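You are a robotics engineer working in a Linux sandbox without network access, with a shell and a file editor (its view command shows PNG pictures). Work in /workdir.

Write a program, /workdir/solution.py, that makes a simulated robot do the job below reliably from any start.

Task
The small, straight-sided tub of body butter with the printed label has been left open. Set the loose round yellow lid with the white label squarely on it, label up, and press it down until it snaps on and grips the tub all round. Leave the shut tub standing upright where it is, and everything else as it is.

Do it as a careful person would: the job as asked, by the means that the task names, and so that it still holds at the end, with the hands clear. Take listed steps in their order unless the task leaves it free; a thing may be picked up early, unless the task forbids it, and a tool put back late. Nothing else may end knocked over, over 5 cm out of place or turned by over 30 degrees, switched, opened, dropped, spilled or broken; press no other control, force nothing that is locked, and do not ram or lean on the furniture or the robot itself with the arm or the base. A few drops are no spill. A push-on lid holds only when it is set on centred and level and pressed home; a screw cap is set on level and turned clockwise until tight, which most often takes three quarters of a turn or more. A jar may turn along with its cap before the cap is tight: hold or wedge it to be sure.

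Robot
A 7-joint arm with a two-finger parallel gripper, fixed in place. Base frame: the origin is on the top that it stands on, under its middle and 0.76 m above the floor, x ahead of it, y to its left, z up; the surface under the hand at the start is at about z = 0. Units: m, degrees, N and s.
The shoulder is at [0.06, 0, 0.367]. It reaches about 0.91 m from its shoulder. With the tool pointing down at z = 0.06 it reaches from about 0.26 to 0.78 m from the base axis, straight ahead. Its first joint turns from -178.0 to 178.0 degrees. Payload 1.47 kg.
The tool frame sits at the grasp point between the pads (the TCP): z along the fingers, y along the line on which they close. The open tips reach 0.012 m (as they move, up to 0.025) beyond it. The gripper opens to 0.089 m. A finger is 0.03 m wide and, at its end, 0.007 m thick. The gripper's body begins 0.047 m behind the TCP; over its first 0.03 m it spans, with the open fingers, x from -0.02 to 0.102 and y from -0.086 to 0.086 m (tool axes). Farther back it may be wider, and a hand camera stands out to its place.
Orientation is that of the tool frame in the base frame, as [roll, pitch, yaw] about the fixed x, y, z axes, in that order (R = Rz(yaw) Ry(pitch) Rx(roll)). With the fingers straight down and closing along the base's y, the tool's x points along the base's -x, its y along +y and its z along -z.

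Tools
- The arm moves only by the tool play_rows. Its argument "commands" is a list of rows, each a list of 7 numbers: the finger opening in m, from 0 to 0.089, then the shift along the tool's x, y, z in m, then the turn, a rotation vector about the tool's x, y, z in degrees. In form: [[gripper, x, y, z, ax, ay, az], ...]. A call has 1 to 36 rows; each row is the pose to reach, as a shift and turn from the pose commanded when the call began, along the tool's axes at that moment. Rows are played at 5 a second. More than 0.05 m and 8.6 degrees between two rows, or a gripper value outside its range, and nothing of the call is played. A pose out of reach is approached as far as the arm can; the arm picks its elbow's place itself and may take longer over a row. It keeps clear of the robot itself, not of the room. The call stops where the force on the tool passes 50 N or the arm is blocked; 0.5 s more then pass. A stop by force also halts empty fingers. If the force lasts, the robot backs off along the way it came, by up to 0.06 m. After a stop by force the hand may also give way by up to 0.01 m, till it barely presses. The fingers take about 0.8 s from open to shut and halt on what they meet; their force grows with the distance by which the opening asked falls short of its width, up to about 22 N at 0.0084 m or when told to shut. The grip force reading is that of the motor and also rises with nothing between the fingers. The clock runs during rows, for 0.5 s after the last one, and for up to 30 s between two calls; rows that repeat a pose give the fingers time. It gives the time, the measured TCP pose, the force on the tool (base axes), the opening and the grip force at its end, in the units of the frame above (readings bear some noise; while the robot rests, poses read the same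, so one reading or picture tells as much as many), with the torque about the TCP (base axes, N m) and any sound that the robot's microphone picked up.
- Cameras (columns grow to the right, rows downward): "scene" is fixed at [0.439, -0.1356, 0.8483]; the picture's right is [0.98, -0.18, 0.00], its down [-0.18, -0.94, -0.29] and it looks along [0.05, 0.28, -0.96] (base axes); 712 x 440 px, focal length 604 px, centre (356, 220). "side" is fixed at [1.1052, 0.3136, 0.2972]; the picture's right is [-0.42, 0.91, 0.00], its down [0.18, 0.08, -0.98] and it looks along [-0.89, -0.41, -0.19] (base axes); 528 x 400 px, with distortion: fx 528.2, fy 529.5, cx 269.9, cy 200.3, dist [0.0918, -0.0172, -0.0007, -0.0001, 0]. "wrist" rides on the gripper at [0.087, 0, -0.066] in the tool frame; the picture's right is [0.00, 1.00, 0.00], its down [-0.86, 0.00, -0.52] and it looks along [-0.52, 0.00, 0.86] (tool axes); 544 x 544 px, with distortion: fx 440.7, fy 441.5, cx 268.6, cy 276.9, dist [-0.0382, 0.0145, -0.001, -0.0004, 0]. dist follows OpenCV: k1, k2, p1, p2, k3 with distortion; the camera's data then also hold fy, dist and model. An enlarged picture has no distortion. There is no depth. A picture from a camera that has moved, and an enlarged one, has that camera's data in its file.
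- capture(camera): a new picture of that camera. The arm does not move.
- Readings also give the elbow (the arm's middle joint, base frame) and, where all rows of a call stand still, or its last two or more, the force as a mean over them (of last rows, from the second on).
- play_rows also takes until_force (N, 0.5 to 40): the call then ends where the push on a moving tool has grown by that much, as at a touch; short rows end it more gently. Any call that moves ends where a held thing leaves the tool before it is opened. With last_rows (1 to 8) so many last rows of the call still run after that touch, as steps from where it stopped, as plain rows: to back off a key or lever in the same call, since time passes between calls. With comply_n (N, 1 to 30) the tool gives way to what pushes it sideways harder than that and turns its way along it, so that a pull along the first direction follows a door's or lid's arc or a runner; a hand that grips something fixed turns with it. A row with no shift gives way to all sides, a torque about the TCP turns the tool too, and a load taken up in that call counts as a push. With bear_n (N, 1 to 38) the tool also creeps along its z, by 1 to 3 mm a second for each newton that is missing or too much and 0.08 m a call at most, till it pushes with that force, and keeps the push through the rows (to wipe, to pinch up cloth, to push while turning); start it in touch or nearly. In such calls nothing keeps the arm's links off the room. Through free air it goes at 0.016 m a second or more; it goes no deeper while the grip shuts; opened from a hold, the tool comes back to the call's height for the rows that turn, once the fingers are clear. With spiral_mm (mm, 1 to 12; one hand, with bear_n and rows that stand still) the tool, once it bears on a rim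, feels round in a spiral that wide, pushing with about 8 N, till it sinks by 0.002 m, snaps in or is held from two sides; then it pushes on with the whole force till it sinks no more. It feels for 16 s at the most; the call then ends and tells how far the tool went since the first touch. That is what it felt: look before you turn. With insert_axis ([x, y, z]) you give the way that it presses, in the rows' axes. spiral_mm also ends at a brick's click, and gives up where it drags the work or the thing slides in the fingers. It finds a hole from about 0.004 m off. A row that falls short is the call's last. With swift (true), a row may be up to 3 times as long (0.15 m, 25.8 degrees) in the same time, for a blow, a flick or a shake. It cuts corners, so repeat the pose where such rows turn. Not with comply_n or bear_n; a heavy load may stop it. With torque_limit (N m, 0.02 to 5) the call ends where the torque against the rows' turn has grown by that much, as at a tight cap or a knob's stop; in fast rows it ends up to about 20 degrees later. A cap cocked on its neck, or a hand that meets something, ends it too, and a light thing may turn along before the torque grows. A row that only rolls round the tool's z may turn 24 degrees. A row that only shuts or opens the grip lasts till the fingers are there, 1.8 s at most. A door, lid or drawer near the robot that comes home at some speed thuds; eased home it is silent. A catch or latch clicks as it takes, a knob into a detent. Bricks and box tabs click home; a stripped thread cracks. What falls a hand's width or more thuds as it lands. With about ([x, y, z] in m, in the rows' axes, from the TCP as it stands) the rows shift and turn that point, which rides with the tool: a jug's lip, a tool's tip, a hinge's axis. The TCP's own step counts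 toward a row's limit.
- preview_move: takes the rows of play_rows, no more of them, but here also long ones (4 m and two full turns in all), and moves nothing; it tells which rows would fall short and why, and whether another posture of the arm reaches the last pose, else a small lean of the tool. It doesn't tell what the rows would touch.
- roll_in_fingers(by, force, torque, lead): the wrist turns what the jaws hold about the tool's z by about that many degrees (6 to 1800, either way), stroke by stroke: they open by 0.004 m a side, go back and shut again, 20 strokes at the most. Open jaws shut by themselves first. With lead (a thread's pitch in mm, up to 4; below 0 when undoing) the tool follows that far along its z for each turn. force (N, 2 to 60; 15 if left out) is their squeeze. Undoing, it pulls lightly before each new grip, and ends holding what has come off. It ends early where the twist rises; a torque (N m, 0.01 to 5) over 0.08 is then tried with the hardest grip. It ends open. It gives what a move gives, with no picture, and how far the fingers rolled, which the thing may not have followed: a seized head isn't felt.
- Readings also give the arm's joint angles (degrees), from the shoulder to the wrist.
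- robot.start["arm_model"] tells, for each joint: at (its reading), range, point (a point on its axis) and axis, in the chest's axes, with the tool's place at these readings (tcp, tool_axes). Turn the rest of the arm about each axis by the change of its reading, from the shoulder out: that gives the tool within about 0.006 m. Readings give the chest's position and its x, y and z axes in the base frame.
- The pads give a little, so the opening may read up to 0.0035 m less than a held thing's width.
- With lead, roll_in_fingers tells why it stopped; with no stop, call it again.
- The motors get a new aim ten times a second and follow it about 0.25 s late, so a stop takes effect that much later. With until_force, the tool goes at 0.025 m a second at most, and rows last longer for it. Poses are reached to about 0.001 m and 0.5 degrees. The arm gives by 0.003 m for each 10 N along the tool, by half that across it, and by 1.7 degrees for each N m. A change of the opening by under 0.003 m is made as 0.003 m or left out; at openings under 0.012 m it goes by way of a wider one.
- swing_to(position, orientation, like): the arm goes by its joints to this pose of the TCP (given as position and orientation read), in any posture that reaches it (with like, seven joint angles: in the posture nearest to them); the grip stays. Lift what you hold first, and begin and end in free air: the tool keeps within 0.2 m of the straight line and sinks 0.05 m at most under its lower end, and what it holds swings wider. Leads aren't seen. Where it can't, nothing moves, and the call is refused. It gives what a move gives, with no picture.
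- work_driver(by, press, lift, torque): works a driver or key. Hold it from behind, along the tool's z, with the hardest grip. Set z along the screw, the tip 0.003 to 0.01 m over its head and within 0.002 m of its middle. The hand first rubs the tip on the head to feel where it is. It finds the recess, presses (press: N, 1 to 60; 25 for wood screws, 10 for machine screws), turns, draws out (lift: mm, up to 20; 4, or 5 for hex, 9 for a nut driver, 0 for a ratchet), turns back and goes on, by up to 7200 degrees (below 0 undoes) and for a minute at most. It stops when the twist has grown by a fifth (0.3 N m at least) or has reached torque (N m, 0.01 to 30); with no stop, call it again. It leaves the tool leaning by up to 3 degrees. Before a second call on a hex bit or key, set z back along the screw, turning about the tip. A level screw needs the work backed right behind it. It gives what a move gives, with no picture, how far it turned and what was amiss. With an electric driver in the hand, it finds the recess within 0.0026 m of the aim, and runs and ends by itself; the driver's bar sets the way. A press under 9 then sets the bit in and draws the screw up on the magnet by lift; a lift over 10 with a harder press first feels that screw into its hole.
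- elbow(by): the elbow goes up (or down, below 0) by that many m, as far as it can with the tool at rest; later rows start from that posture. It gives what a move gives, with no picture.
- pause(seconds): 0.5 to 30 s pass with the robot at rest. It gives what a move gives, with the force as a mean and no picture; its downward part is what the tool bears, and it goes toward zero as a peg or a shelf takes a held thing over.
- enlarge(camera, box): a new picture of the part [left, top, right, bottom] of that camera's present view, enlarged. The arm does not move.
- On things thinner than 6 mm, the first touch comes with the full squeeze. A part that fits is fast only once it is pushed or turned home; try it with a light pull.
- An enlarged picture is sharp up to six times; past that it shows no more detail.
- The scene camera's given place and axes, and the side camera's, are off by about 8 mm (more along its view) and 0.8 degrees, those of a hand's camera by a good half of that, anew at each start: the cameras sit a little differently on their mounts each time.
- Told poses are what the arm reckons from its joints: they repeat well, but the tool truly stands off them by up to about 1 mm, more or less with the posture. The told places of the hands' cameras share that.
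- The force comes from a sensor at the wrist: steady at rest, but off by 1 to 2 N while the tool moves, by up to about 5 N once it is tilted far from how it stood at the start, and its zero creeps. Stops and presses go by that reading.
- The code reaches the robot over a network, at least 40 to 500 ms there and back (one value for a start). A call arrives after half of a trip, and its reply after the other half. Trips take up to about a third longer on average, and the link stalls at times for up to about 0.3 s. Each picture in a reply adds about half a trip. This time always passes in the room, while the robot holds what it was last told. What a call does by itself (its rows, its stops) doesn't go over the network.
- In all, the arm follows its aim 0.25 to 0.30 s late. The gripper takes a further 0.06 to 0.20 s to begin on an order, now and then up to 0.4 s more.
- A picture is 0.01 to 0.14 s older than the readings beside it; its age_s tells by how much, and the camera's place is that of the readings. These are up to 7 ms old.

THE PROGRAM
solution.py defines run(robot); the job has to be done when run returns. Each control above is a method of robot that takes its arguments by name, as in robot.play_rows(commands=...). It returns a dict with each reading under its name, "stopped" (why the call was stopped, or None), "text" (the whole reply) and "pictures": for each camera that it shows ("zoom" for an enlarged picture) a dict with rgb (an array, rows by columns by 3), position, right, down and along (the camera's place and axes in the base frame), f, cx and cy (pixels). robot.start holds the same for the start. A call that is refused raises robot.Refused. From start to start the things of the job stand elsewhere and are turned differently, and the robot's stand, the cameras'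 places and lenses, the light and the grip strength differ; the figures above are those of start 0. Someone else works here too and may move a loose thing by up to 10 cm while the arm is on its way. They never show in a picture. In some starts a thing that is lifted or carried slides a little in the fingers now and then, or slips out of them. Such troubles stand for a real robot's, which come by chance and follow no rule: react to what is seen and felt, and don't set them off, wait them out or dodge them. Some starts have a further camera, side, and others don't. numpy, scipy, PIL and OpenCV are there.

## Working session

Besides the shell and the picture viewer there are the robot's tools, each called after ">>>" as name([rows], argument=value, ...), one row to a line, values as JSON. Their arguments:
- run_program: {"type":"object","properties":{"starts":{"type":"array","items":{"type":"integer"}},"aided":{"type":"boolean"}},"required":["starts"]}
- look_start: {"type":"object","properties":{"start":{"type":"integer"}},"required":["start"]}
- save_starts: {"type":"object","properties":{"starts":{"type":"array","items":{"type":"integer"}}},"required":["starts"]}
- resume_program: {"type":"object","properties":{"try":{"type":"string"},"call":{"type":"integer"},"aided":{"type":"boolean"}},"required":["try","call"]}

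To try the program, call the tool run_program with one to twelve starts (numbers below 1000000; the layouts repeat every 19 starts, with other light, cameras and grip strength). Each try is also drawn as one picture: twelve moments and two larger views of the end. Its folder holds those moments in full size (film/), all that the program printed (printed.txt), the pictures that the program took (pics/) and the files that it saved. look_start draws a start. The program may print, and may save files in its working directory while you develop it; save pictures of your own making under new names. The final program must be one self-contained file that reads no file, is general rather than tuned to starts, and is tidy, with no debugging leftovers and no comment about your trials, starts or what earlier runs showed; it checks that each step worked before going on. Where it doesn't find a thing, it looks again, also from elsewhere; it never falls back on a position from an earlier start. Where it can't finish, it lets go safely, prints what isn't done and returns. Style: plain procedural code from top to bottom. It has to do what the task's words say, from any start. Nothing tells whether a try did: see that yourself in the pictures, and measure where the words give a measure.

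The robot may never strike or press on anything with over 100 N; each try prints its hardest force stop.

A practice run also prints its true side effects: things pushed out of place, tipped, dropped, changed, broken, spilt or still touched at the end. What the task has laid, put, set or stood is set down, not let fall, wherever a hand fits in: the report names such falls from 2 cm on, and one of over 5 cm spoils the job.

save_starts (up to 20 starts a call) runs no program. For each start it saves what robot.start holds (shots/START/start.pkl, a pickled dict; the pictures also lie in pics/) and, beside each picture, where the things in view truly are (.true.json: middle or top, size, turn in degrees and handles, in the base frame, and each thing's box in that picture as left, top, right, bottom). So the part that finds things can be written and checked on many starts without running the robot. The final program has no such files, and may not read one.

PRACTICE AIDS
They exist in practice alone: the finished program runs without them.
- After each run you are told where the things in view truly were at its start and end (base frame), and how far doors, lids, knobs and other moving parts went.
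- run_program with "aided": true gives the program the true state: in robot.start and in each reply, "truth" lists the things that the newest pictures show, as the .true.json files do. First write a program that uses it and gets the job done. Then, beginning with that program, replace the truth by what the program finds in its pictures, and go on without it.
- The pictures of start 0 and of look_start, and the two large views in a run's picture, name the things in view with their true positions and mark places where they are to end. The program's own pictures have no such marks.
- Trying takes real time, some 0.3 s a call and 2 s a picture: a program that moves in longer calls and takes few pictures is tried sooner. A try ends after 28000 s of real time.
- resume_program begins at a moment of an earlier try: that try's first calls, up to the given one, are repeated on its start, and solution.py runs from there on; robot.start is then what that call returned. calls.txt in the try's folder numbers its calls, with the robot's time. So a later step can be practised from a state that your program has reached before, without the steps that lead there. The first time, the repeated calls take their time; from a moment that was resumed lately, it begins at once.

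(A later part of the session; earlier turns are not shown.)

```bash
cd /workdir && ls && cat core.py
```

```text
core.py
devtail.py
exp_head.py
explore_tail.py
fit.py
geo.py
mont.py
pics
runs
shots
solution.py
start0
t1.py
t2.py
t3.py
tile.py
tr.py
truth.py
vis.py
"""Set the yellow lid on the open tub of body butter and press it home.

Each round begins with a look at the lid. If it is not seated on the tub, it is picked up and set
on; if it is, it is pressed in its middle and then tried with a light pull.
"""
import cv2
import numpy as np
from scipy.ndimage import gaussian_filter1d
from scipy.optimize import least_squares
from scipy.spatial.transform import Rotation

# The things (m). A lid's place is the middle of its underside, the tub's the middle of its rim.
LID_RADIUS, LID_HEIGHT = 0.036, 0.010
LABEL_HEIGHT = 0.0076
LABEL_BAND = (0.0222, 0.0255)       # inner and outer radius of the label's brown border
TUB_RADIUS, TUB_HEIGHT = 0.032, 0.049
MOUTH_RADIUS = 0.0305
SEAT_HEIGHT = 0.0448                # the lid's underside when it lies loose on the tub

# The hand (m): openings, and how far the fingertips reach beyond the TCP with them.
OPEN, HOLD, SHUT = 0.089, 0.060, 0.0
TIP_OPEN, TIP_HOLD, TIP_SHUT = 0.012, 0.018, 0.025

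LOOK_HEIGHT, CARRY_HEIGHT, LOW_HEIGHT = 0.17, 0.115, 0.095
LOOKOUTS = [(0.45, -35), (0.42, 50), (0.68, 20), (0.68, -10), (0.45, 10)]   # radius, bearing
UP = np.array([0.0, 0.0, 1.0])
CELL = 0.002
ANGLES = np.linspace(0, 2 * np.pi, 120, endpoint=False)


# ---------------------------------------------------------------- cameras

def project(cam, points):
    """Pixels of points in the base frame; nan for those far outside the view."""
    d = np.asarray(points, float) - cam["position"]
    depth = d @ cam["along"]
    depth = np.where(depth > 0.01, depth, np.nan)
    x, y = d @ cam["right"] / depth, d @ cam["down"] / depth
    k1, k2, p1, p2, k3 = cam.get("dist", np.zeros(5))
    r2 = x * x + y * y
    r2 = np.where(r2 < 1.5, r2, np.nan)
    k = 1 + r2 * (k1 + r2 * (k2 + r2 * k3))
    u = x * k + 2 * p1 * x * y + p2 * (r2 + 2 * x * x)
    v = y * k + 2 * p2 * x * y + p1 * (r2 + 2 * y * y)
    return np.stack([cam["cx"] + cam["f"] * u, cam["cy"] + cam.get("fy", cam["f"]) * v], -1)


def rays(cam, pixels):
    """Directions in the base frame in which the camera sees these pixels."""
    matrix = np.array([[cam["f"], 0, cam["cx"]], [0, cam.get("fy", cam["f"]), cam["cy"]], [0, 0, 1]])
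    dist = np.asarray(cam.get("dist", np.zeros(5)), float)
    xy = cv2.undistortPoints(np.asarray(pixels, float).reshape(-1, 1, 2), matrix, dist).reshape(-1, 2)
    return xy[:, :1] * cam["right"] + xy[:, 1:] * cam["down"] + cam["along"]


def sample(image, pixels):
    """The image's values at a two-dimensional array of pixels; nan outside the image."""
    p = np.nan_to_num(pixels, nan=-99.0).astype(np.float32)
    return cv2.remap(image, p[..., 0], p[..., 1], cv2.INTER_LINEAR,
                     borderMode=cv2.BORDER_CONSTANT, borderValue=(np.nan,) * 3)


def camera_axes(cam):
    return np.stack([cam["right"], cam["down"], cam["along"]], 1)


def corrected(cam, error):
    """The picture with its camera shifted by error[:3] and turned by error[3:], in its own axes."""
    axes = camera_axes(cam)
    right, down, along = (axes @ Rotation.from_rotvec(error[3:]).as_matrix()).T
    return dict(cam, position=cam["position"] + axes @ error[:3], right=right, down=down, along=along)


def colours(cam):
    return cv2.GaussianBlur(cam["rgb"].astype(np.float32), (0, 0), 0.8)


def yellowness(rgb):
    return np.log((rgb[..., 0] + rgb[..., 1]) / 2 + 4) - np.log(rgb[..., 2] + 4)


def redness(rgb):
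    return np.log(rgb[..., 0] + 4) - np.log(rgb[..., 1] + 4)


# ---------------------------------------------------------------- spotting the things from afar

def top_view(cam, z):
    """A grid on the level plane z, cut to what the camera sees, and the colours on it."""
    x, y = np.meshgrid(np.arange(-0.1, 0.95, CELL), np.arange(-0.8, 0.8, CELL), indexing="ij")
    grid = np.stack([x, y, np.full_like(x, z)], -1)
    rgb = sample(colours(cam), project(cam, grid))
    seen = np.isfinite(rgb[..., 0])
    part = np.ix_(seen.any(1), seen.any(0)) if seen.any() else np.s_[:, :]
    return grid[part], rgb[part]


def ring_means(values, inner, outer, sectors=1):
    """For each cell of a top view, the mean over each sector of a ring around it."""
    n = int(outer / CELL) + 1
    a, b = np.mgrid[-n:n + 1, -n:n + 1] * CELL
    ring = (np.hypot(a, b) >= inner) & (np.hypot(a, b) <= outer)
    sector = np.floor(np.arctan2(a, b) / (2 * np.pi) % 1 * sectors)
    seen = np.isfinite(values).astype(np.float32)
    values = np.nan_to_num(values).astype(np.float32)
    means = []
    for k in range(sectors):
        kernel = (ring & (sector == k)).astype(np.float32)
        kernel /= kernel.sum()
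        share = cv2.filter2D(seen, -1, kernel, borderType=cv2.BORDER_CONSTANT)
        total = cv2.filter2D(values, -1, kernel, borderType=cv2.BORDER_CONSTANT)
        means.append(np.where(share > 0.6, total / np.maximum(share, 0.6), np.nan))
    return np.array(means)


def peaks(grid, score, least):
    """The places (x, y) of the two best scores above least, the best first."""
    score = np.nan_to_num(score, nan=-9.0)
    score[np.hypot(grid[..., 0], grid[..., 1]) > 0.85] = -9
    places = []
    while len(places) < 2 and score.max() > least:
        best = grid[np.unravel_index(score.argmax(), score.shape)]
        places.append(best[:2])
        score[np.linalg.norm(grid - best, axis=-1) < 0.05] = -9
    return places


def spot_lid(cam):
    """Places of yellow rings as large as the lid, with no yellow within or around them."""
    grid, rgb = top_view(cam, LID_HEIGHT)
    yellow = np.clip((yellowness(rgb) - 0.4) / 0.35, 0, 1) * (np.abs(redness(rgb) - 0.2) < 0.3)
    ring = np.sort(np.nan_to_num(ring_means(yellow, 0.028, 0.034, 8)), 0)[1:4].mean(0)
    return peaks(grid, ring - ring_means(yellow, 0, 0.018)[0] - ring_means(yellow, 0.042, 0.05)[0], 0.25)


def spot_tub(cam):
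    """Places of even, cream-coloured discs as large as the tub's mouth."""
    grid, rgb = top_view(cam, TUB_HEIGHT - 0.008)
    yellow, red = yellowness(rgb), redness(rgb)
    quarters = ring_means(yellow, 0, 0.022, 4)
    around = np.sort(ring_means(yellow, 0.034, 0.044, 8), 0)
    mean = ring_means(yellow, 0, 0.022)[0]
    spread = np.sqrt(np.maximum(ring_means(yellow ** 2, 0, 0.022)[0] - mean ** 2, 0))
    tint = ring_means(red, 0, 0.022)[0] - ring_means(red, 0.034, 0.044)[0]
    score = quarters.min(0) - around[5] - (around[5] - around[1]) - spread - np.abs(tint - 0.03)
    return peaks(grid, np.where(mean - around[3] < 0.5, score, np.nan), 0.04)


# ---------------------------------------------------------------- measuring them from close by

def spokes(normal):
    """Unit vectors all round a circle with this normal."""
    first = np.cross([0, 1, 0], normal)
    first /= np.linalg.norm(first)
    return np.outer(np.cos(ANGLES), first) + np.outer(np.sin(ANGLES), np.cross(normal, first))


def edge_rays(cam, image, centre, normal, radius, reach):
    """Rays to where the image brightens outward within reach of a circle, one a spoke at most."""
    radii = radius + np.linspace(-reach, reach, 41)
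    pixels = project(cam, centre + spokes(normal)[:, None] * radii[:, None])
    slope = gaussian_filter1d(sample(image, pixels), 1.5, axis=1, order=1, mode="nearest")
    slope = np.nan_to_num(slope, nan=-9.0)
    n, k = np.arange(len(slope)), slope[:, 1:-1].argmax(1) + 1
    before, peak, after = slope[n, k - 1], slope[n, k], slope[n, k + 1]
    shift = 0.5 * (before - after) / np.minimum(before - 2 * peak + after, -1e-9)
    points = pixels[n, k] + shift[:, None] * (pixels[n, k + 1] - pixels[n, k - 1]) / 2
    good = (peak > np.maximum(before, after)) & (np.minimum(before, after) > 0)
    good &= peak > 0.2 * np.percentile(peak, 90)
    return rays(cam, points[good]) if good.any() else np.zeros((0, 3))


def off_circle(cam, directions, centre, normal, radius):
    """By how many mm rays miss a circle, in its plane."""
    reach = (centre - cam["position"]) @ normal / (directions @ normal)
    points = cam["position"] + directions * reach[:, None]
    return (np.linalg.norm(points - centre, axis=1) - radius) * 1000


def fit_circle(cam, directions, radius, centre, normal, tolerance):
    """The centre and normal of the circle that the rays meet, and how many do so."""
    def unpack(x):
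        return x[:3], np.r_[x[3:], 1] / np.linalg.norm(np.r_[x[3:], 1])
    fit = least_squares(lambda x: off_circle(cam, directions, *unpack(x), radius),
                        np.r_[centre, normal[:2] / normal[2]], loss="cauchy", f_scale=tolerance,
                        x_scale=[0.001] * 3 + [0.02] * 2, max_nfev=60)
    return *unpack(fit.x), np.sum(np.abs(fit.fun) < 2 * tolerance)


def label_outlines(cam):
    """Rough centres and normals of the round holes in the picture's yellow areas."""
    rgb = colours(cam)
    yellow = ((yellowness(rgb) > 0.62) & (np.abs(redness(rgb) - 0.18) < 0.25)).astype(np.uint8)
    yellow = cv2.morphologyEx(yellow, cv2.MORPH_CLOSE, np.ones((3, 3)))
    contours, links = cv2.findContours(yellow, cv2.RETR_CCOMP, cv2.CHAIN_APPROX_NONE)
    outlines = []
    for k, contour in enumerate(contours):
        if links[0, k, 3] < 0 or cv2.contourArea(contour) < 1500:
            continue
        directions = rays(cam, contour[::3, 0])
        flat = directions[:, :2] / -directions[:, 2:]
        a, b, c = np.linalg.lstsq(np.c_[2 * flat, np.ones(len(flat))], (flat ** 2).sum(1), rcond=None)[0]
        centre = cam["position"] + np.array([a, b, -1]) * LABEL_BAND[1] / np.sqrt(c + a * a + b * b)
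        outlines.append(fit_circle(cam, directions, LABEL_BAND[1], centre, UP, 0.5)[:2])
    return outlines


def measure_lid(cam, expected=None):
    """The lid's place and normal from the brown border of its label, or None."""
    starts = label_outlines(cam)
    if expected is not None:
        starts.append((expected[0] + LABEL_HEIGHT * expected[1], expected[1]))
    green = np.log(colours(cam)[..., 1] + 60)
    for centre, normal in starts:
        for reach in (0.004, 0.002, 0.001):
            inner = edge_rays(cam, -green, centre, normal, LABEL_BAND[0], reach)
            outer = edge_rays(cam, green, centre, normal, LABEL_BAND[1], reach)
            hits = 0
            if min(len(inner), len(outer)) < 30:
                break
            radius = np.repeat(LABEL_BAND, [len(inner), len(outer)])
            centre, normal, hits = fit_circle(cam, np.vstack([inner, outer]), radius, centre, normal, 0.2)
        if hits > 1.1 * len(ANGLES):
            return centre - LABEL_HEIGHT * normal, normal
    return None


def measure_tub(cam, near):
    """The middle of the tub's rim, if it is in the picture within 2 cm of near (x, y); or None."""
    rgb = colours(cam)
    blue = np.log(rgb[..., 2] + 10)
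    blue[cv2.dilate((yellowness(rgb) > 0.62).astype(np.uint8), np.ones((7, 7))) > 0] = np.nan
    shifts = np.mgrid[-20:21, -20:21, 0:1].reshape(3, -1).T * 0.001
    centres = np.r_[near[:2], TUB_HEIGHT] + shifts
    inside, outside = (sample(blue, project(cam, centres[:, None] + spokes(UP) * (MOUTH_RADIUS + d)))
                       for d in (-0.001, 0.001))
    centre = centres[np.clip(np.nan_to_num(outside - inside), -0.1, 0.4).sum(1).argmax()]
    for reach in (0.002, 0.0012):
        edge = edge_rays(cam, blue, centre, UP, MOUTH_RADIUS, reach)
        if len(edge) < 30:
            return None
        fit = least_squares(lambda xy: off_circle(cam, edge, np.r_[xy, TUB_HEIGHT], UP, MOUTH_RADIUS),
                            centre[:2], loss="cauchy", f_scale=0.2, x_scale=0.001)
        centre = np.r_[fit.x, TUB_HEIGHT]
    return centre if np.sum(np.abs(fit.fun) < 0.35) >= max(30, 0.6 * len(edge)) else None


def tilt(normal):
    return np.degrees(np.arccos(np.clip(normal[2], -1, 1)))


def seated(lid):
    return abs(lid[0][2] - SEAT_HEIGHT) < 0.0028 and tilt(lid[1]) < 2.5


# ---------------------------------------------------------------- moving the arm

def pose(arm):
    reading = arm["reading"]
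    return np.array(reading["position"]), Rotation.from_euler("xyz", reading["orientation"], degrees=True)


def bearing(place):
    return np.degrees(np.arctan2(place[1], place[0]))


def heading(yaw):
    return np.array([np.cos(np.radians(yaw)), np.sin(np.radians(yaw))])


def pointing_down(yaw):
    """The tool's orientation with the fingers down and the camera on the side of heading(yaw)."""
    return Rotation.from_euler("xyz", [180, 0, yaw], degrees=True)


def present_yaw(arm):
    """The tool's yaw, counted in the turn that the last joint is in."""
    reading = arm["reading"]
    about = bearing(reading["position"]) - reading["joint angles"][6]
    return about + (reading["orientation"][2] - about + 180) % 360 - 180


def rows_to(arm, position, rotation, step):
    here, turned = pose(arm)
    shift = turned.inv().apply(position - here)
    turn = (turned.inv() * rotation).as_rotvec(degrees=True)
    count = int(np.ceil(max(np.linalg.norm(shift) / step, np.linalg.norm(turn) / 8, 1)))
    count = min(count, 33)
    return [[arm["grip"], *(np.r_[shift, turn] * k / count).tolist()] for k in range(1, count + 1)]


def play(arm, rows, **options):
    arm["reading"] = arm["robot"].play_rows(commands=rows, **options)
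    return arm["reading"]


def go(arm, position, rotation=None, step=0.03):
    """Move straight through free air and come to rest; tell whether the tool got there."""
    rows = rows_to(arm, position, pose(arm)[1] if rotation is None else rotation, step)
    play(arm, rows + rows[-1:] * 3)
    return np.linalg.norm(pose(arm)[0] - position) < 0.005


def go_exactly(arm, position, rotation):
    for _ in range(5):
        arrived = go(arm, position, rotation, step=0.015)
        here, turned = pose(arm)
        if np.linalg.norm((here - position)[:2]) < 0.0003 and (turned.inv() * rotation).magnitude() < 0.007:
            break
    return arrived


def rise_to(arm, z):
    here = pose(arm)[0]
    if here[2] < z - 0.003:
        go(arm, np.r_[here[:2], z], step=0.015)


def travel(arm, xy, z, yaw):
    """Go round the robot's column to a place, fingers down; tell whether the tool got there."""
    rise_to(arm, min(z, CARRY_HEIGHT))
    here = pose(arm)[0]
    start = np.array([np.hypot(*here[:2]), bearing(here), here[2], present_yaw(arm)])
    change = np.array([np.hypot(*xy[:2]), bearing(xy), z, yaw]) - start
    legs = int(np.ceil(max(abs(change[1]) / 35, abs(change[3]) / 100, 1)))
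    for leg in range(1, legs + 1):
        radius, angle, height, turn = start + change * leg / legs
        arrived = go(arm, np.r_[radius * heading(angle), height], pointing_down(turn))
    return arrived


def feel_down(arm, lowest, force):
    """Sink slowly, to the height lowest at most; tell whether the tool met something."""
    here, turned = pose(arm)
    rows = rows_to(arm, np.r_[here[:2], lowest], turned, 0.0015)
    return play(arm, rows, until_force=force)["stopped"] is not None


def set_grip(arm, opening):
    arm["grip"] = opening
    return play(arm, [[opening, 0, 0, 0, 0, 0, 0]] * 2)["opening"]


def holding(arm):
    return arm["grip"] == HOLD and abs(arm["reading"]["opening"] - 2 * LID_RADIUS) < 0.005


def upward_force(arm):
    arm["reading"] = arm["robot"].pause(seconds=1.0)
    return arm["reading"].get("mean force", arm["reading"]["force"])[2]


def look(arm, camera="wrist"):
    picture = arm["robot"].capture(camera=camera)["pictures"][camera]
    return corrected(picture, arm["camera error"]) if camera == "wrist" else picture


# ---------------------------------------------------------------- finding the things

def likely_places(arm, name, spot):
    """Where a thing was last seen, then whatever the cameras show of it from ever new lookouts."""
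    if arm[name] is not None:
        yield arm[name]
    for lookout in [None, None] + LOOKOUTS:
        if lookout:
            travel(arm, lookout[0] * heading(lookout[1]), 0.28, lookout[1])
        for picture in [look(arm, "scene"), look(arm)]:
            yield from spot(picture)


def find_lid(arm):
    """Bring the hand over the lid and return the lid's place and normal."""
    for place in likely_places(arm, "lid", spot_lid):
        travel(arm, place, LOOK_HEIGHT, bearing(place) + arm["turn"])
        lid = measure_lid(look(arm))
        if lid:
            arm["lid"] = lid[0][:2]
            return lid
    raise RuntimeError("the lid is nowhere to be seen with its label up")


def find_tub(arm):
    """Bring the hand beside the open tub and return the middle of its rim."""
    for place in likely_places(arm, "tub", spot_tub):
        yaw = bearing(place) + arm["turn"]
        travel(arm, place[:2] - 0.04 * heading(yaw), CARRY_HEIGHT + 0.01, yaw)
        picture = look(arm)
        for near in spot_tub(picture):
            tub = measure_tub(picture, near)
            if tub is not None:
                arm["tub"] = tub[:2]
                return tub
    raise RuntimeError("the open tub is nowhere to be seen")


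def calibrate(arm):
    """Work out how the hand's camera sits on its mount from views of the lid lying on the table."""
    def misfit(x, views):
        terms = [x[:3] / 0.008, x[3:6] / 0.01]
        for cam, (place, normal) in views:
            true = corrected(cam, x[:6])
            turn = camera_axes(true) @ camera_axes(cam).T
            terms.append((true["position"] + turn @ (place - cam["position"]) - [*x[6:], 0]) / 0.0003)
            terms.append((turn @ normal)[:2] / 0.003)
        return np.concatenate(terms)

    for _ in range(4):
        place = find_lid(arm)[0]
        views = []
        for turn, z in [(45, 0.13), (-45, 0.13), (0, 0.15), (0, 0.085)]:
            travel(arm, place, z, bearing(place) + turn)
            picture = look(arm)
            lid = measure_lid(picture)
            if not lid or np.linalg.norm(lid[0] - place) > 0.03:
                break
            views.append((picture, lid))
        else:
            fit = least_squares(misfit, np.r_[np.zeros(6), place[:2]], x_scale=0.001, args=(views,))
            if np.abs(fit.fun).max() < 5:
                arm["camera error"] = fit.x[:6]
                return
    raise RuntimeError("the views of the lid do not agree with each other")


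# ---------------------------------------------------------------- the steps of the job

def grasp_yaws(arm, cam, lid):
    """Yaws for taking the lid, those with the most room for fingers and camera first."""
    place, normal = lid
    along, across = np.meshgrid(np.linspace(-0.02, 0.02, 15), np.linspace(0.043, 0.064, 8))
    along, across = np.vstack([along, along]), np.vstack([across, -across])
    yaws = bearing(place) + np.arange(-90, 91, 15)
    image, patches = np.log(colours(cam) + 20), []
    for yaw in yaws:
        xy = place[:2] + along[..., None] * heading(yaw) + across[..., None] * heading(yaw + 90)
        patches.append(sample(image, project(cam, np.dstack([xy, np.zeros_like(along)]))))
    bare = np.nanmedian(np.reshape(patches, (-1, 3)), 0)
    costs = []
    for yaw, patch in zip(yaws, patches):
        cost = np.mean(np.abs(patch - bare).max(-1) > 0.25) + abs(yaw - bearing(place)) / 2000
        cost += 5 * abs(normal[:2] @ heading(yaw + 90))
        if place[2] < TUB_HEIGHT - 0.015:
            for part in (0.06 * heading(yaw + 90), 0.06 * heading(yaw - 90), 0.05 * heading(yaw)):
                cost += 20 * max(0, 0.075 - np.linalg.norm(place[:2] + part - arm["tub"]))
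        costs.append(cost)
    return yaws[np.argsort(costs)]


def straddle_lid(arm, lid, yaw):
    """Lower the open fingers on both sides of the lid; return the lid as seen then, or None."""
    height = max(lid[0][2] + 0.05, LOW_HEIGHT)
    if not travel(arm, lid[0], height, yaw):
        return None
    seen = measure_lid(look(arm))
    if not seen or np.linalg.norm(seen[0] - lid[0]) > 0.008:
        return None
    place = seen[0]
    grip_height = max(place[2], 0) + TIP_HOLD + 0.001
    top = place[2] + LID_HEIGHT + LID_RADIUS * np.sin(np.radians(tilt(seen[1])))
    go(arm, np.r_[place[:2], top + TIP_OPEN + 0.012], pointing_down(yaw), step=0.015)
    if feel_down(arm, grip_height, 3) or abs(pose(arm)[0][2] - grip_height) > 0.003:
        return None
    go(arm, np.r_[place[:2], grip_height])
    seen = measure_lid(look(arm), seen)
    return seen if seen and np.linalg.norm(seen[0][:2] - pose(arm)[0][:2]) < 0.005 else None


def pick_lid(arm, lid):
    """Take the lid by its edge and lift it; tell whether it is in the hand."""
    yaws = grasp_yaws(arm, look(arm), lid)
    yaw = next((y for y in yaws if all(abs(y - bad) > 20 for bad in arm["bad yaws"])), yaws[0])
    if not straddle_lid(arm, lid, yaw):
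        arm["bad yaws"].append(yaw)
        return False
    arm["bad yaws"] = []
    arm["turn"] = yaw - bearing(lid[0])
    set_grip(arm, HOLD)
    if holding(arm):
        rise_to(arm, CARRY_HEIGHT)
    return holding(arm)


def aim_lid(arm, lid, target):
    """The tool's pose that holds the lid level with its place at target."""
    here, turned = pose(arm)
    level = Rotation.align_vectors([UP], [lid[1]])[0]
    return target - level.apply(lid[0] - here), level * turned


def set_lid_on(arm):
    """Centre the held lid over the tub and lower it; tell whether it went over the rim."""
    tub = find_tub(arm)
    for gap in (0.035, 0.035):
        picture = look(arm)
        lid, tub = measure_lid(picture), measure_tub(picture, tub)
        if not holding(arm) or not lid or tub is None or tilt(lid[1]) > 25:
            return False
        go_exactly(arm, *aim_lid(arm, lid, tub + gap * UP))
    picture = look(arm)
    lid, tub = measure_lid(picture), measure_tub(picture, tub)
    if not holding(arm) or not lid or tub is None:
        return False
    position, rotation = aim_lid(arm, lid, tub + 0.004 * UP)
    go_exactly(arm, position, rotation)
    feel_down(arm, position[2] - 0.004 - (TUB_HEIGHT - SEAT_HEIGHT) - 0.005, 3)
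    lid = measure_lid(look(arm))
    arm["lid"] = tub[:2]
    return bool(lid) and seated(lid)


def press_lid(arm, lid, force):
    """Press the lid's middle with the shut fingertips; tell whether it was pressed."""
    place = lid[0]
    touch = place[2] + LID_HEIGHT + TIP_SHUT
    rotation = pointing_down(present_yaw(arm))
    set_grip(arm, SHUT)
    go_exactly(arm, np.r_[place[:2], touch + 0.008], rotation)
    pressed = feel_down(arm, touch - 0.005, 3)
    if pressed:
        before = pose(arm)[0][2]
        reply = play(arm, [[SHUT, 0, 0, 0, 0, 0, 0]] * 12, bear_n=force)
        print(f"pressed with {reply['force'][2]:.0f} N: the lid sank by "
              f"{(before - pose(arm)[0][2]) * 1000:.1f} mm, heard: {reply.get('heard', 'nothing')}")
    go(arm, np.r_[place[:2], touch + 0.04], rotation, step=0.008)
    set_grip(arm, OPEN)
    return pressed


def lid_holds(arm):
    """Pull lightly at the lid; tell whether the tub's weight comes with it."""
    lid = measure_lid(look(arm))
    if not lid or not seated(lid) or not straddle_lid(arm, lid, present_yaw(arm)):
        return False
    unloaded = upward_force(arm)
    set_grip(arm, HOLD)
    here = pose(arm)[0]
    go(arm, here + 0.004 * UP, step=0.002)
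    weight = unloaded - upward_force(arm)
    go(arm, here, step=0.002)
    set_grip(arm, OPEN)
    print(f"light pull: the lid bears {weight:.1f} N")
    return weight > 0.9


def let_go(arm):
    """Set down what is in the hand, open the fingers and rise clear."""
    if holding(arm):
        feel_down(arm, TIP_HOLD - 0.005, 3)
    if arm["grip"] != OPEN:
        set_grip(arm, OPEN)
    rise_to(arm, LOOK_HEIGHT)


def shut_tub(arm):
    find_tub(arm)
    calibrate(arm)
    force = 22
    for _ in range(12):
        lid = find_lid(arm)
        if not seated(lid):
            if pick_lid(arm, lid):
                for _ in range(3):
                    if set_lid_on(arm) or not holding(arm):
                        break
            set_grip(arm, OPEN)
        elif press_lid(arm, lid, force):
            if lid_holds(arm):
                return
            force = 32
    raise RuntimeError("the lid would not go on and hold")


def run(robot):
    arm = {"robot": robot, "reading": robot.start, "grip": OPEN, "camera error": np.zeros(6),
           "turn": 0.0, "bad yaws": [], "lid": None, "tub": None}
    try:
        shut_tub(arm)
        print("Done: the lid is snapped onto the tub.")
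    except (RuntimeError, robot.Refused) as trouble:
        print(f"Not done: the tub is not shut, because {trouble}.")
    let_go(arm)
```

```bash
cd /workdir && cat devtail.py && cat tile.py truth.py mont.py && cat fit.py && ls runs
```

```text
# ---- development wrapper
import pickle as _pk, types as _ty
_LOG=[]
def _tr(r): return ' '.join('%s%s/%s'%(t['name'][0],t['centre'],t['tilt']) for t in r.get('truth',[]) if t['name']=='body butter' or (t['name']=='lid' and t['size'][0]>0.06))
def _wrap(robot):
    w=_ty.SimpleNamespace(start=robot.start,Refused=robot.Refused)
    def mk(name):
        def f(**kw):
            r=getattr(robot,name)(**kw)
            import inspect
            who='>'.join(s.function for s in inspect.stack()[1:6][::-1] if s.function not in('play','run','_run','shut_tub','<listcomp>','<genexpr>','g') and not s.function.startswith('_'))
            opts={k:v for k,v in kw.items() if k!='commands'}
            _LOG.append((name,who,opts,r))
            if name!='capture':
                print('%3d'%len(_LOG),who,opts or '',*[r.get(k) for k in ('time','position','orientation','force','opening')],r.get('heard',''),(r.get('stopped') or '')[:70],_tr(r),' '.join(l for l in r['text'].split('\n') if 'short' in l))
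            else: print('%3d'%len(_LOG),who,kw['camera'],r.get('heard',''))
            return r
        return f
    for n in ('play_rows','capture','pause','preview_move','enlarge'): setattr(w,n,mk(n))
    return w
def _trace(name):
    fn=globals()[name]
    def g(*a,**k):
        o=fn(*a,**k)
        s=o
        if name=='measure_lid' and o: s='%s tilt %s'%(np.round(o[0]*1000,2),np.round(np.degrees(o[1][:2]),2))
        if name=='measure_tub' and o is not None: s=np.round(o*1000,2)
        if name=='calibrate': s=np.round(a[0]['camera error']*1000,1); _LOG[-1][3]['cal']=a[0]['camera error']
        if name=='grasp_yaws': s=np.round(o[:4])
        print('       =',name,s)
        return o
    globals()[name]=g
for _n in ('measure_lid','measure_tub','calibrate','spot_lid','spot_tub','grasp_yaws'): _trace(_n)
_run=run
def run(robot):
    try: _run(_wrap(robot))
    finally: _pk.dump(_LOG,open('log.pkl','wb'))
import sys,cv2,numpy as np,os
def tile(ims,out,cols=4,w=480,labels=None):
    res=[]
    H=max(int(round(im.shape[0]*w/im.shape[1])) for im in ims)
    for k,im in enumerate(ims):
        h=int(round(im.shape[0]*w/im.shape[1])); t=np.zeros((H,w,3),np.uint8); t[:h]=cv2.resize(im,(w,h),interpolation=cv2.INTER_AREA if im.shape[1]>w else cv2.INTER_CUBIC)
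        if labels: cv2.putText(t,labels[k],(5,18),0,0.55,(0,0,255),2)
        res.append(t)
    while len(res)%cols: res.append(res[0]*0)
    cv2.imwrite(out,np.vstack([np.hstack(res[k:k+cols]) for k in range(0,len(res),cols)]))
if __name__=='__main__':
    out,cols,w,*fs=sys.argv[1:]
    tile([cv2.imread(f) for f in fs],out,int(cols),int(w),[os.path.basename(f) if 'runs' not in f else f.split('/')[1][:14]+' '+os.path.basename(f)[:9] for f in fs])
import json,glob,numpy as np,os
def things(i):
    out=[]
    for f in glob.glob(f'shots/{i}/pics/*.true.json'): out+=json.load(open(f))['things']
    return out
def truth(i):
    lid=tub=None
    for k in [i]+[j for j in range(i%19,200,19) if os.path.exists(f'shots/{j}')]:
        for t in things(k):
            if t['name']=='lid' and t['size'][0]>0.06 and lid is None: lid=np.array(t['centre'])
            if t['name']=='body butter' and tub is None: tub=np.array(t['centre'])
    return lid,tub
import pickle,sys,cv2,numpy as np,json
def load(i): return pickle.load(open(f'shots/{i}/start.pkl','rb'))
if __name__=='__main__':
  for cam,cols in (('scene',3),('wrist',4)):
    for part,ids in enumerate((range(0,9),range(9,20))):
        ims=[]
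        for i in ids:
            s=load(i); im=s['pictures'][cam]['rgb'].copy()
            im=cv2.resize(im,(640,400) if cam=='scene' else (480,480))
            cv2.putText(im,str(i),(5,25),0,0.9,(255,0,0),2); ims.append(im)
        while len(ims)%cols: ims.append(ims[0]*0)
        M=np.vstack([np.hstack(ims[k:k+cols]) for k in range(0,len(ims),cols)])
        cv2.imwrite(f'pics/m_{cam}{part}.png',M[...,::-1])
from vis import *
from scipy.optimize import least_squares
from scipy.ndimage import gaussian_filter1d
from scipy.spatial.transform import Rotation
UP=np.array([0,0,1.0])
BAND=(0.0220,0.0250)
ANG=np.linspace(0,2*np.pi,120,endpoint=False)
def rays(cam,px):
    K=np.array([[cam['f'],0,cam['cx']],[0,cam.get('fy',cam['f']),cam['cy']],[0,0,1]])
    xy=cv2.undistortPoints(np.asarray(px,float).reshape(-1,1,2),K,np.asarray(cam.get('dist',np.zeros(5)))).reshape(-1,2)
    return xy[:,:1]*cam['right']+xy[:,1:]*cam['down']+cam['along']
def spokes(normal):
    a=np.cross([0,1,0],normal); a/=np.linalg.norm(a)
    return np.outer(np.cos(ANG),a)+np.outer(np.sin(ANG),np.cross(normal,a))
def edge_points(cam,image,centre,normal,radius,reach,sign):
    """sign +1: brighter outward"""
    t=np.linspace(-reach,reach,41)
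    px=project(cam,centre+spokes(normal)[:,None]*(radius+t)[:,None])
    prof=sample(image,px)
    slope=np.nan_to_num(sign*gaussian_filter1d(prof,1.5,axis=1,order=1,mode='nearest'))
    k=slope[:,1:-1].argmax(1)+1; n=np.arange(len(k))
    a,b,c=slope[n,k-1],slope[n,k],slope[n,k+1]
    ok=(b>a)&(b>c)&(b>0)
    frac=0.5*(a-c)/np.minimum(a-2*b+c,-1e-9)
    pts=px[n,k]+frac[:,None]*(px[n,k+1]-px[n,k-1])/2
    return pts,ok&np.isfinite(pts).all(1),b
def radial(cam,d,centre,normal):
    p=cam['position']+d*((centre-cam['position'])@normal/(d@normal))[:,None]
    return np.linalg.norm(p-centre,axis=1)
def lid_pose(cam,band=BAND):
    rgb=cv2.GaussianBlur(cam['rgb'].astype(np.float32),(0,0),0.8)
    y=yellowness(rgb)
    mask=((y>0.7)&(redness(rgb)<0.42)&(redness(rgb)>-0.05)).astype(np.uint8)
    cs,h=cv2.findContours(cv2.morphologyEx(mask,cv2.MORPH_CLOSE,np.ones((3,3))),cv2.RETR_CCOMP,cv2.CHAIN_APPROX_NONE)
    holes=[c for c,k in zip(cs,h[0]) if k[3]>=0 and cv2.contourArea(c)>1000]
    if not holes: return None
    d=rays(cam,max(holes,key=cv2.contourArea)[:,0])
    p=d[:,:2]/-d[:,2:]
    sol=np.linalg.lstsq(np.c_[2*p,np.ones(len(p))],(p**2).sum(1),rcond=None)[0]
    depth=band[1]/np.sqrt(sol[2]+sol[:2]@sol[:2])
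    x=np.r_[cam['position']+depth*np.r_[sol[:2],-1],0,0]
    nrm=lambda x: np.r_[x[3:],1]/np.linalg.norm(np.r_[x[3:],1])
    g=np.ascontiguousarray(rgb[...,1])
    for reach in (0.003,0.0015,0.001):
        D=[];Rr=[]
        for r,s in zip(band,(-1,1)):
            pts,ok,b=edge_points(cam,g,x[:3],nrm(x),r,reach,s)
            D.append(rays(cam,pts[ok]));Rr.append(np.full(ok.sum(),r))
        D=np.vstack(D);Rr=np.concatenate(Rr)
        f=least_squares(lambda x:(radial(cam,D,x[:3],nrm(x))-Rr)*1000,x,loss='cauchy',f_scale=0.2,x_scale=[.001]*3+[.02]*2)
        x=f.x
    return x[:3],nrm(x),f.fun,Rr

def axes(cam): return np.stack([cam['right'],cam['down'],cam['along']],1)
def corrected(cam,fix):
    C=axes(cam); C2=C@Rotation.from_rotvec(fix[3:]).as_matrix()
    return dict(cam,position=cam['position']+C@fix[:3],right=C2[:,0],down=C2[:,1],along=C2[:,2])
def calibrate(views,label_z):
    def res(x):
        out=[x[:3]/0.008,x[3:6]/0.01]
        for cam,p,n in views:
            c2=corrected(cam,x[:6]); M=axes(c2)@axes(cam).T
            out+=[(c2['position']+M@(p-cam['position'])-[x[6],x[7],label_z])/0.0003,(M@n)[:2]/0.003]
        return np.concatenate(out)
    f=least_squares(res,np.r_[np.zeros(6),views[-1][1][:2]],x_scale=0.001)
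    return f.x,f.fun
def rim_points(cam,centre,radius,reach):
    rgb=cv2.GaussianBlur(cam['rgb'].astype(np.float32),(0,0),0.8)
    g=np.log(rgb[...,2]+10)
    hidden=cv2.dilate((yellowness(rgb)>0.55).astype(np.uint8),np.ones((7,7)))>0
    g[hidden]=np.nan
    return edge_points(cam,g,centre,UP,radius,reach,1)
002_start0
006_start1
006_start15
007_start1
008_start1
009_start1
```

```bash
cd /workdir && ls pics | head -50; python3 tile.py pics/ov.png 3 640 $(for i in 0 1 2 7 8 9 10 15 12; do echo shots/$i/pics/*scene.png; done); cat runs/009_start1/printed.txt | head -30 | cut -c1-260
```

```text
m_scene0.png
m_scene1.png
m_side.png
m_wrist0.png
m_wrist1.png
t.png
-- [0.6127 0.0689 0.0644] 0.089 {} 56.4 [0.6125, 0.0687, 0.0642] [179.9, 0.0, 6.4] [0.3, 0.2, -0.1] 0.0887 [('bod', [0.614, 0.069, 0.025], 0, [0.0, 0.049]), ('lid', [0.614, 0.069, 0.049], 0, [0.045, 0.054])]
   look c taken [('bod', [0.614, 0.069, 0.025], 0, [0.0, 0.049]), ('lid', [0.614, 0.069, 0.049], 0, [0.045, 0.054])]
-- [0.614 0.069 0.1  ] 0.089 {} 58.0 [0.6139, 0.0686, 0.0995] [179.9, 0.0, 6.4] [-0.1, 0.4, -0.1] 0.0887 [('bod', [0.614, 0.069, 0.025], 0, [0.0, 0.049]), ('lid', [0.614, 0.069, 0.049], 0, [0.045, 0.054])]
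-- [0.614 0.069 0.064] 0.089 {} 59.0 [0.614, 0.0689, 0.0643] [179.9, 0.0, 6.4] [0.0, 0.0, -0.2] 0.0887 [('bod', [0.614, 0.069, 0.025], 0, [0.0, 0.049]), ('lid', [0.614, 0.069, 0.049], 0, [0.045, 0.054])]
-- [0.614 0.069 0.064] 0.06 {} 60.4 [0.6134, 0.0687, 0.0636] [179.9, 0.1, 6.4] [0.1, 0.2, 0.5] 0.0715 [('bod', [0.614, 0.069, 0.025], 0, [0.0, 0.049]), ('lid', [0.614, 0.069, 0.049], 0, [0.045, 0.054])]
-- [0.614 0.069 0.067] 0.06 {} 61.5 [0.6134, 0.0686, 0.0667] [179.9, 0.1, 6.4] [0.3, 0.1, -0.3] 0.0715 [('bod', [0.614, 0.069, 0.025], 0, [0.0, 0.049]), ('lid', [0.614, 0.069, 0.052], 0, [0.048, 0.057])]
   PULL mean [0.22, 0.15, -0.28] None [('bod', [0.614, 0.069, 0.025], 0, [0.0, 0.049]), ('lid', [0.614, 0.069, 0.052], 0, [0.048, 0.057])]
-- [0.614  0.069  0.0635] 0.06 {} 64.3 [0.6135, 0.0688, 0.0638] [179.9, 0.1, 6.4] [-0.1, -0.1, 0.7] 0.0715 [('bod', [0.614, 0.069, 0.025], 0, [0.0, 0.049]), ('lid', [0.614, 0.069, 0.049], 0, [0.045, 0.054])]
-- [0.614  0.069  0.0635] 0.089 {} 65.7 [0.6137, 0.0689, 0.0637] [179.9, 0.1, 6.4] [0.2, 0.0, -0.1] 0.0887 [('bod', [0.614, 0.069, 0.025], 0, [0.0, 0.049]), ('lid', [0.614, 0.069, 0.049], 0, [0.045, 0.054])]
-- [0.614 0.069 0.1  ] 0.089 {} 66.8 [0.6135, 0.0687, 0.0995] [179.9, 0.0, 6.4] [0.0, 0.4, -0.4] 0.0887 [('bod', [0.614, 0.069, 0.025], 0, [0.0, 0.049]), ('lid', [0.614, 0.069, 0.049], 0, [0.045, 0.054])]
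   look c taken [('bod', [0.614, 0.069, 0.025], 0, [0.0, 0.049]), ('lid', [0.614, 0.069, 0.049], 0, [0.045, 0.054])]
-- [0.614 0.095 0.1  ] 0.0 {} 68.8 [0.6137, 0.0947, 0.0994] [-180.0, 0.1, 6.4] [0.1, 0.3, 0.0] 0.0 [('bod', [0.614, 0.069, 0.025], 0, [0.0, 0.049]), ('lid', [0.614, 0.069, 0.049], 0, [0.045, 0.054])]
-- [0.614 0.095 0.06 ] 0.0 {'until_force': 3} 70.8 [0.6142, 0.0949, 0.0788] [-180.0, 0.1, 6.4] [0.2, 0.3, 1.4] 0.0 stopped in row 2: the force on the tool changed by as much as was asked;  [('bod', [0.615, 0.069, 0.025], 0, [0.0, 0.049]), ('lid', [0.615, 0.069
-- [0.6142 0.0949 0.0768] 0.0 {} 71.8 [0.6145, 0.0951, 0.0785] [-180.0, 0.0, 6.4] [0.7, 0.6, 3.5] 0.0 [('bod', [0.615, 0.069, 0.025], 0, [0.0, 0.049]), ('lid', [0.615, 0.069, 0.049], 1, [0.044, 0.055])]
-- [0.6142 0.0949 0.0748] 0.0 {} 72.9 [0.6145, 0.0954, 0.0776] [-180.0, 0.0, 6.5] [-0.1, 0.8, 4.7] 0.0 [('bod', [0.615, 0.069, 0.025], 0, [0.0, 0.049]), ('lid', [0.615, 0.069, 0.049], 3, [0.043, 0.056])]
-- [0.6142 0.0949 0.0728] 0.0 {} 73.9 [0.6147, 0.0955, 0.0774] [-180.0, 0.0, 6.4] [-2.2, -0.1, 8.7] 0.0 [('bod', [0.615, 0.069, 0.025], 0, [0.0, 0.049]), ('lid', [0.615, 0.069, 0.049], 3, [0.043, 0.056])]
-- [0.6142 0.0949 0.0708] 0.0 {} 74.9 [0.6152, 0.0958, 0.0772] [179.9, 0.0, 6.4] [-3.7, -0.4, 12.5] 0.0 [('bod', [0.615, 0.069, 0.025], 0, [0.0, 0.05]), ('lid', [0.616, 0.07, 0.049], 4, [0.043, 0.056])]
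-- [0.6142 0.0949 0.0688] 0.0 {} 76.0 [0.6156, 0.0959, 0.0771] [179.9, 0.0, 6.4] [-4.4, -0.4, 15.7] 0.0 [('bod', [0.616, 0.069, 0.025], 0, [0.0, 0.05]), ('lid', [0.616, 0.07, 0.049], 4, [0.042, 0.057])]
-- [0.6142 0.0949 0.0668] 0.0 {} 77.0 [0.6163, 0.0959, 0.0769] [179.9, 0.0, 6.4] [-5.3, -0.6, 17.7] 0.0 [('bod', [0.616, 0.069, 0.025], 1, [0.0, 0.05]), ('lid', [0.617, 0.07, 0.05], 4, [0.042, 0.057])]
-- [0.6142 0.0949 0.0648] 0.0 {} 78.0 [0.6167, 0.0959, 0.0769] [179.9, -0.1, 6.4] [-5.6, -0.6, 20.6] 0.0 [('bod', [0.617, 0.069, 0.025], 1, [0.0, 0.05]), ('lid', [0.617, 0.07, 0.05], 4, [0.042, 0.057])]
-- [0.6142 0.0949 0.0988] 0.0 {} 79.2 [0.6136, 0.0944, 0.0974] [-180.0, 0.1, 6.4] [0.1, 0.6, -0.3] 0.0 [('bod', [0.616, 0.069, 0.025], 0, [0.0, 0.049]), ('lid', [0.615, 0.069, 0.049], 0, [0.045, 0.054])]
   look c taken [('bod', [0.616, 0.069, 0.025], 0, [0.0, 0.049]), ('lid', [0.615, 0.069, 0.049], 0, [0.045, 0.054])]
-- [0.616 0.069 0.1  ] 0.089 {} 81.1 [0.6155, 0.0687, 0.0999] [179.9, 0.1, 6.4] [0.3, 0.4, -0.2] 0.0887 [('bod', [0.616, 0.069, 0.025], 0, [0.0, 0.049]), ('lid', [0.615, 0.069, 0.049], 0, [0.045, 0.054])]
-- [0.616 0.069 0.064] 0.089 {} 82.2 [0.6163, 0.0694, 0.0644] [-180.0, 0.1, 6.4] [0.3, 0.3, -0.1] 0.0887 [('bod', [0.616, 0.069, 0.025], 0, [0.0, 0.049]), ('lid', [0.615, 0.069, 0.049], 0, [0.045, 0.054])]
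-- [0.616 0.069 0.064] 0.06 {} 84.0 [0.6154, 0.0691, 0.064] [-180.0, 0.1, 6.4] [-0.1, 0.1, 0.1] 0.0715 [('bod', [0.616, 0.069, 0.025], 0, [0.0, 0.049]), ('lid', [0.616, 0.069, 0.049], 0, [0.045, 0.054])]
-- [0.616 0.069 0.067] 0.06 {} 85.1 [0.6152, 0.069, 0.0665] [-180.0, 0.1, 6.4] [0.2, 0.4, -0.4] 0.0715 [('bod', [0.616, 0.069, 0.025], 0, [0.0, 0.049]), ('lid', [0.615, 0.069, 0.052], 0, [0.047, 0.057])]
   PULL mean [0.22, 0.45, -0.35] None [('bod', [0.616, 0.069, 0.025], 0, [0.0, 0.049]), ('lid', [0.616, 0.069, 0.052], 0, [0.048, 0.057])]
-- [0.616  0.069  0.0635] 0.06 {} 87.8 [0.6158, 0.0692, 0.0638] [-180.0, 0.1, 6.4] [0.0, 0.7, 1.2] 0.0715 [('bod', [0.616, 0.069, 0.025], 0, [0.0, 0.049]), ('lid', [0.616, 0.069, 0.049], 0, [0.045, 0.054])]
-- [0.616  0.069  0.0635] 0.089 {} 89.0 [0.6153, 0.069, 0.063] [-180.0, 0.1, 6.4] [0.0, 0.5, -0.1] 0.0885 [('bod', [0.616, 0.069, 0.025], 0, [0.0, 0.049]), ('lid', [0.616, 0.069, 0.049], 0, [0.045, 0.054])]
-- [0.616 0.069 0.1  ] 0.089 {} 90.0 [0.6152, 0.0692, 0.0995] [-180.0, 0.0, 6.4] [-0.1, 0.6, -0.1] 0.0885 [('bod', [0.616, 0.069, 0.025], 0, [0.0, 0.049]), ('lid', [0.616, 0.069, 0.049], 0, [0.045, 0.054])]
```

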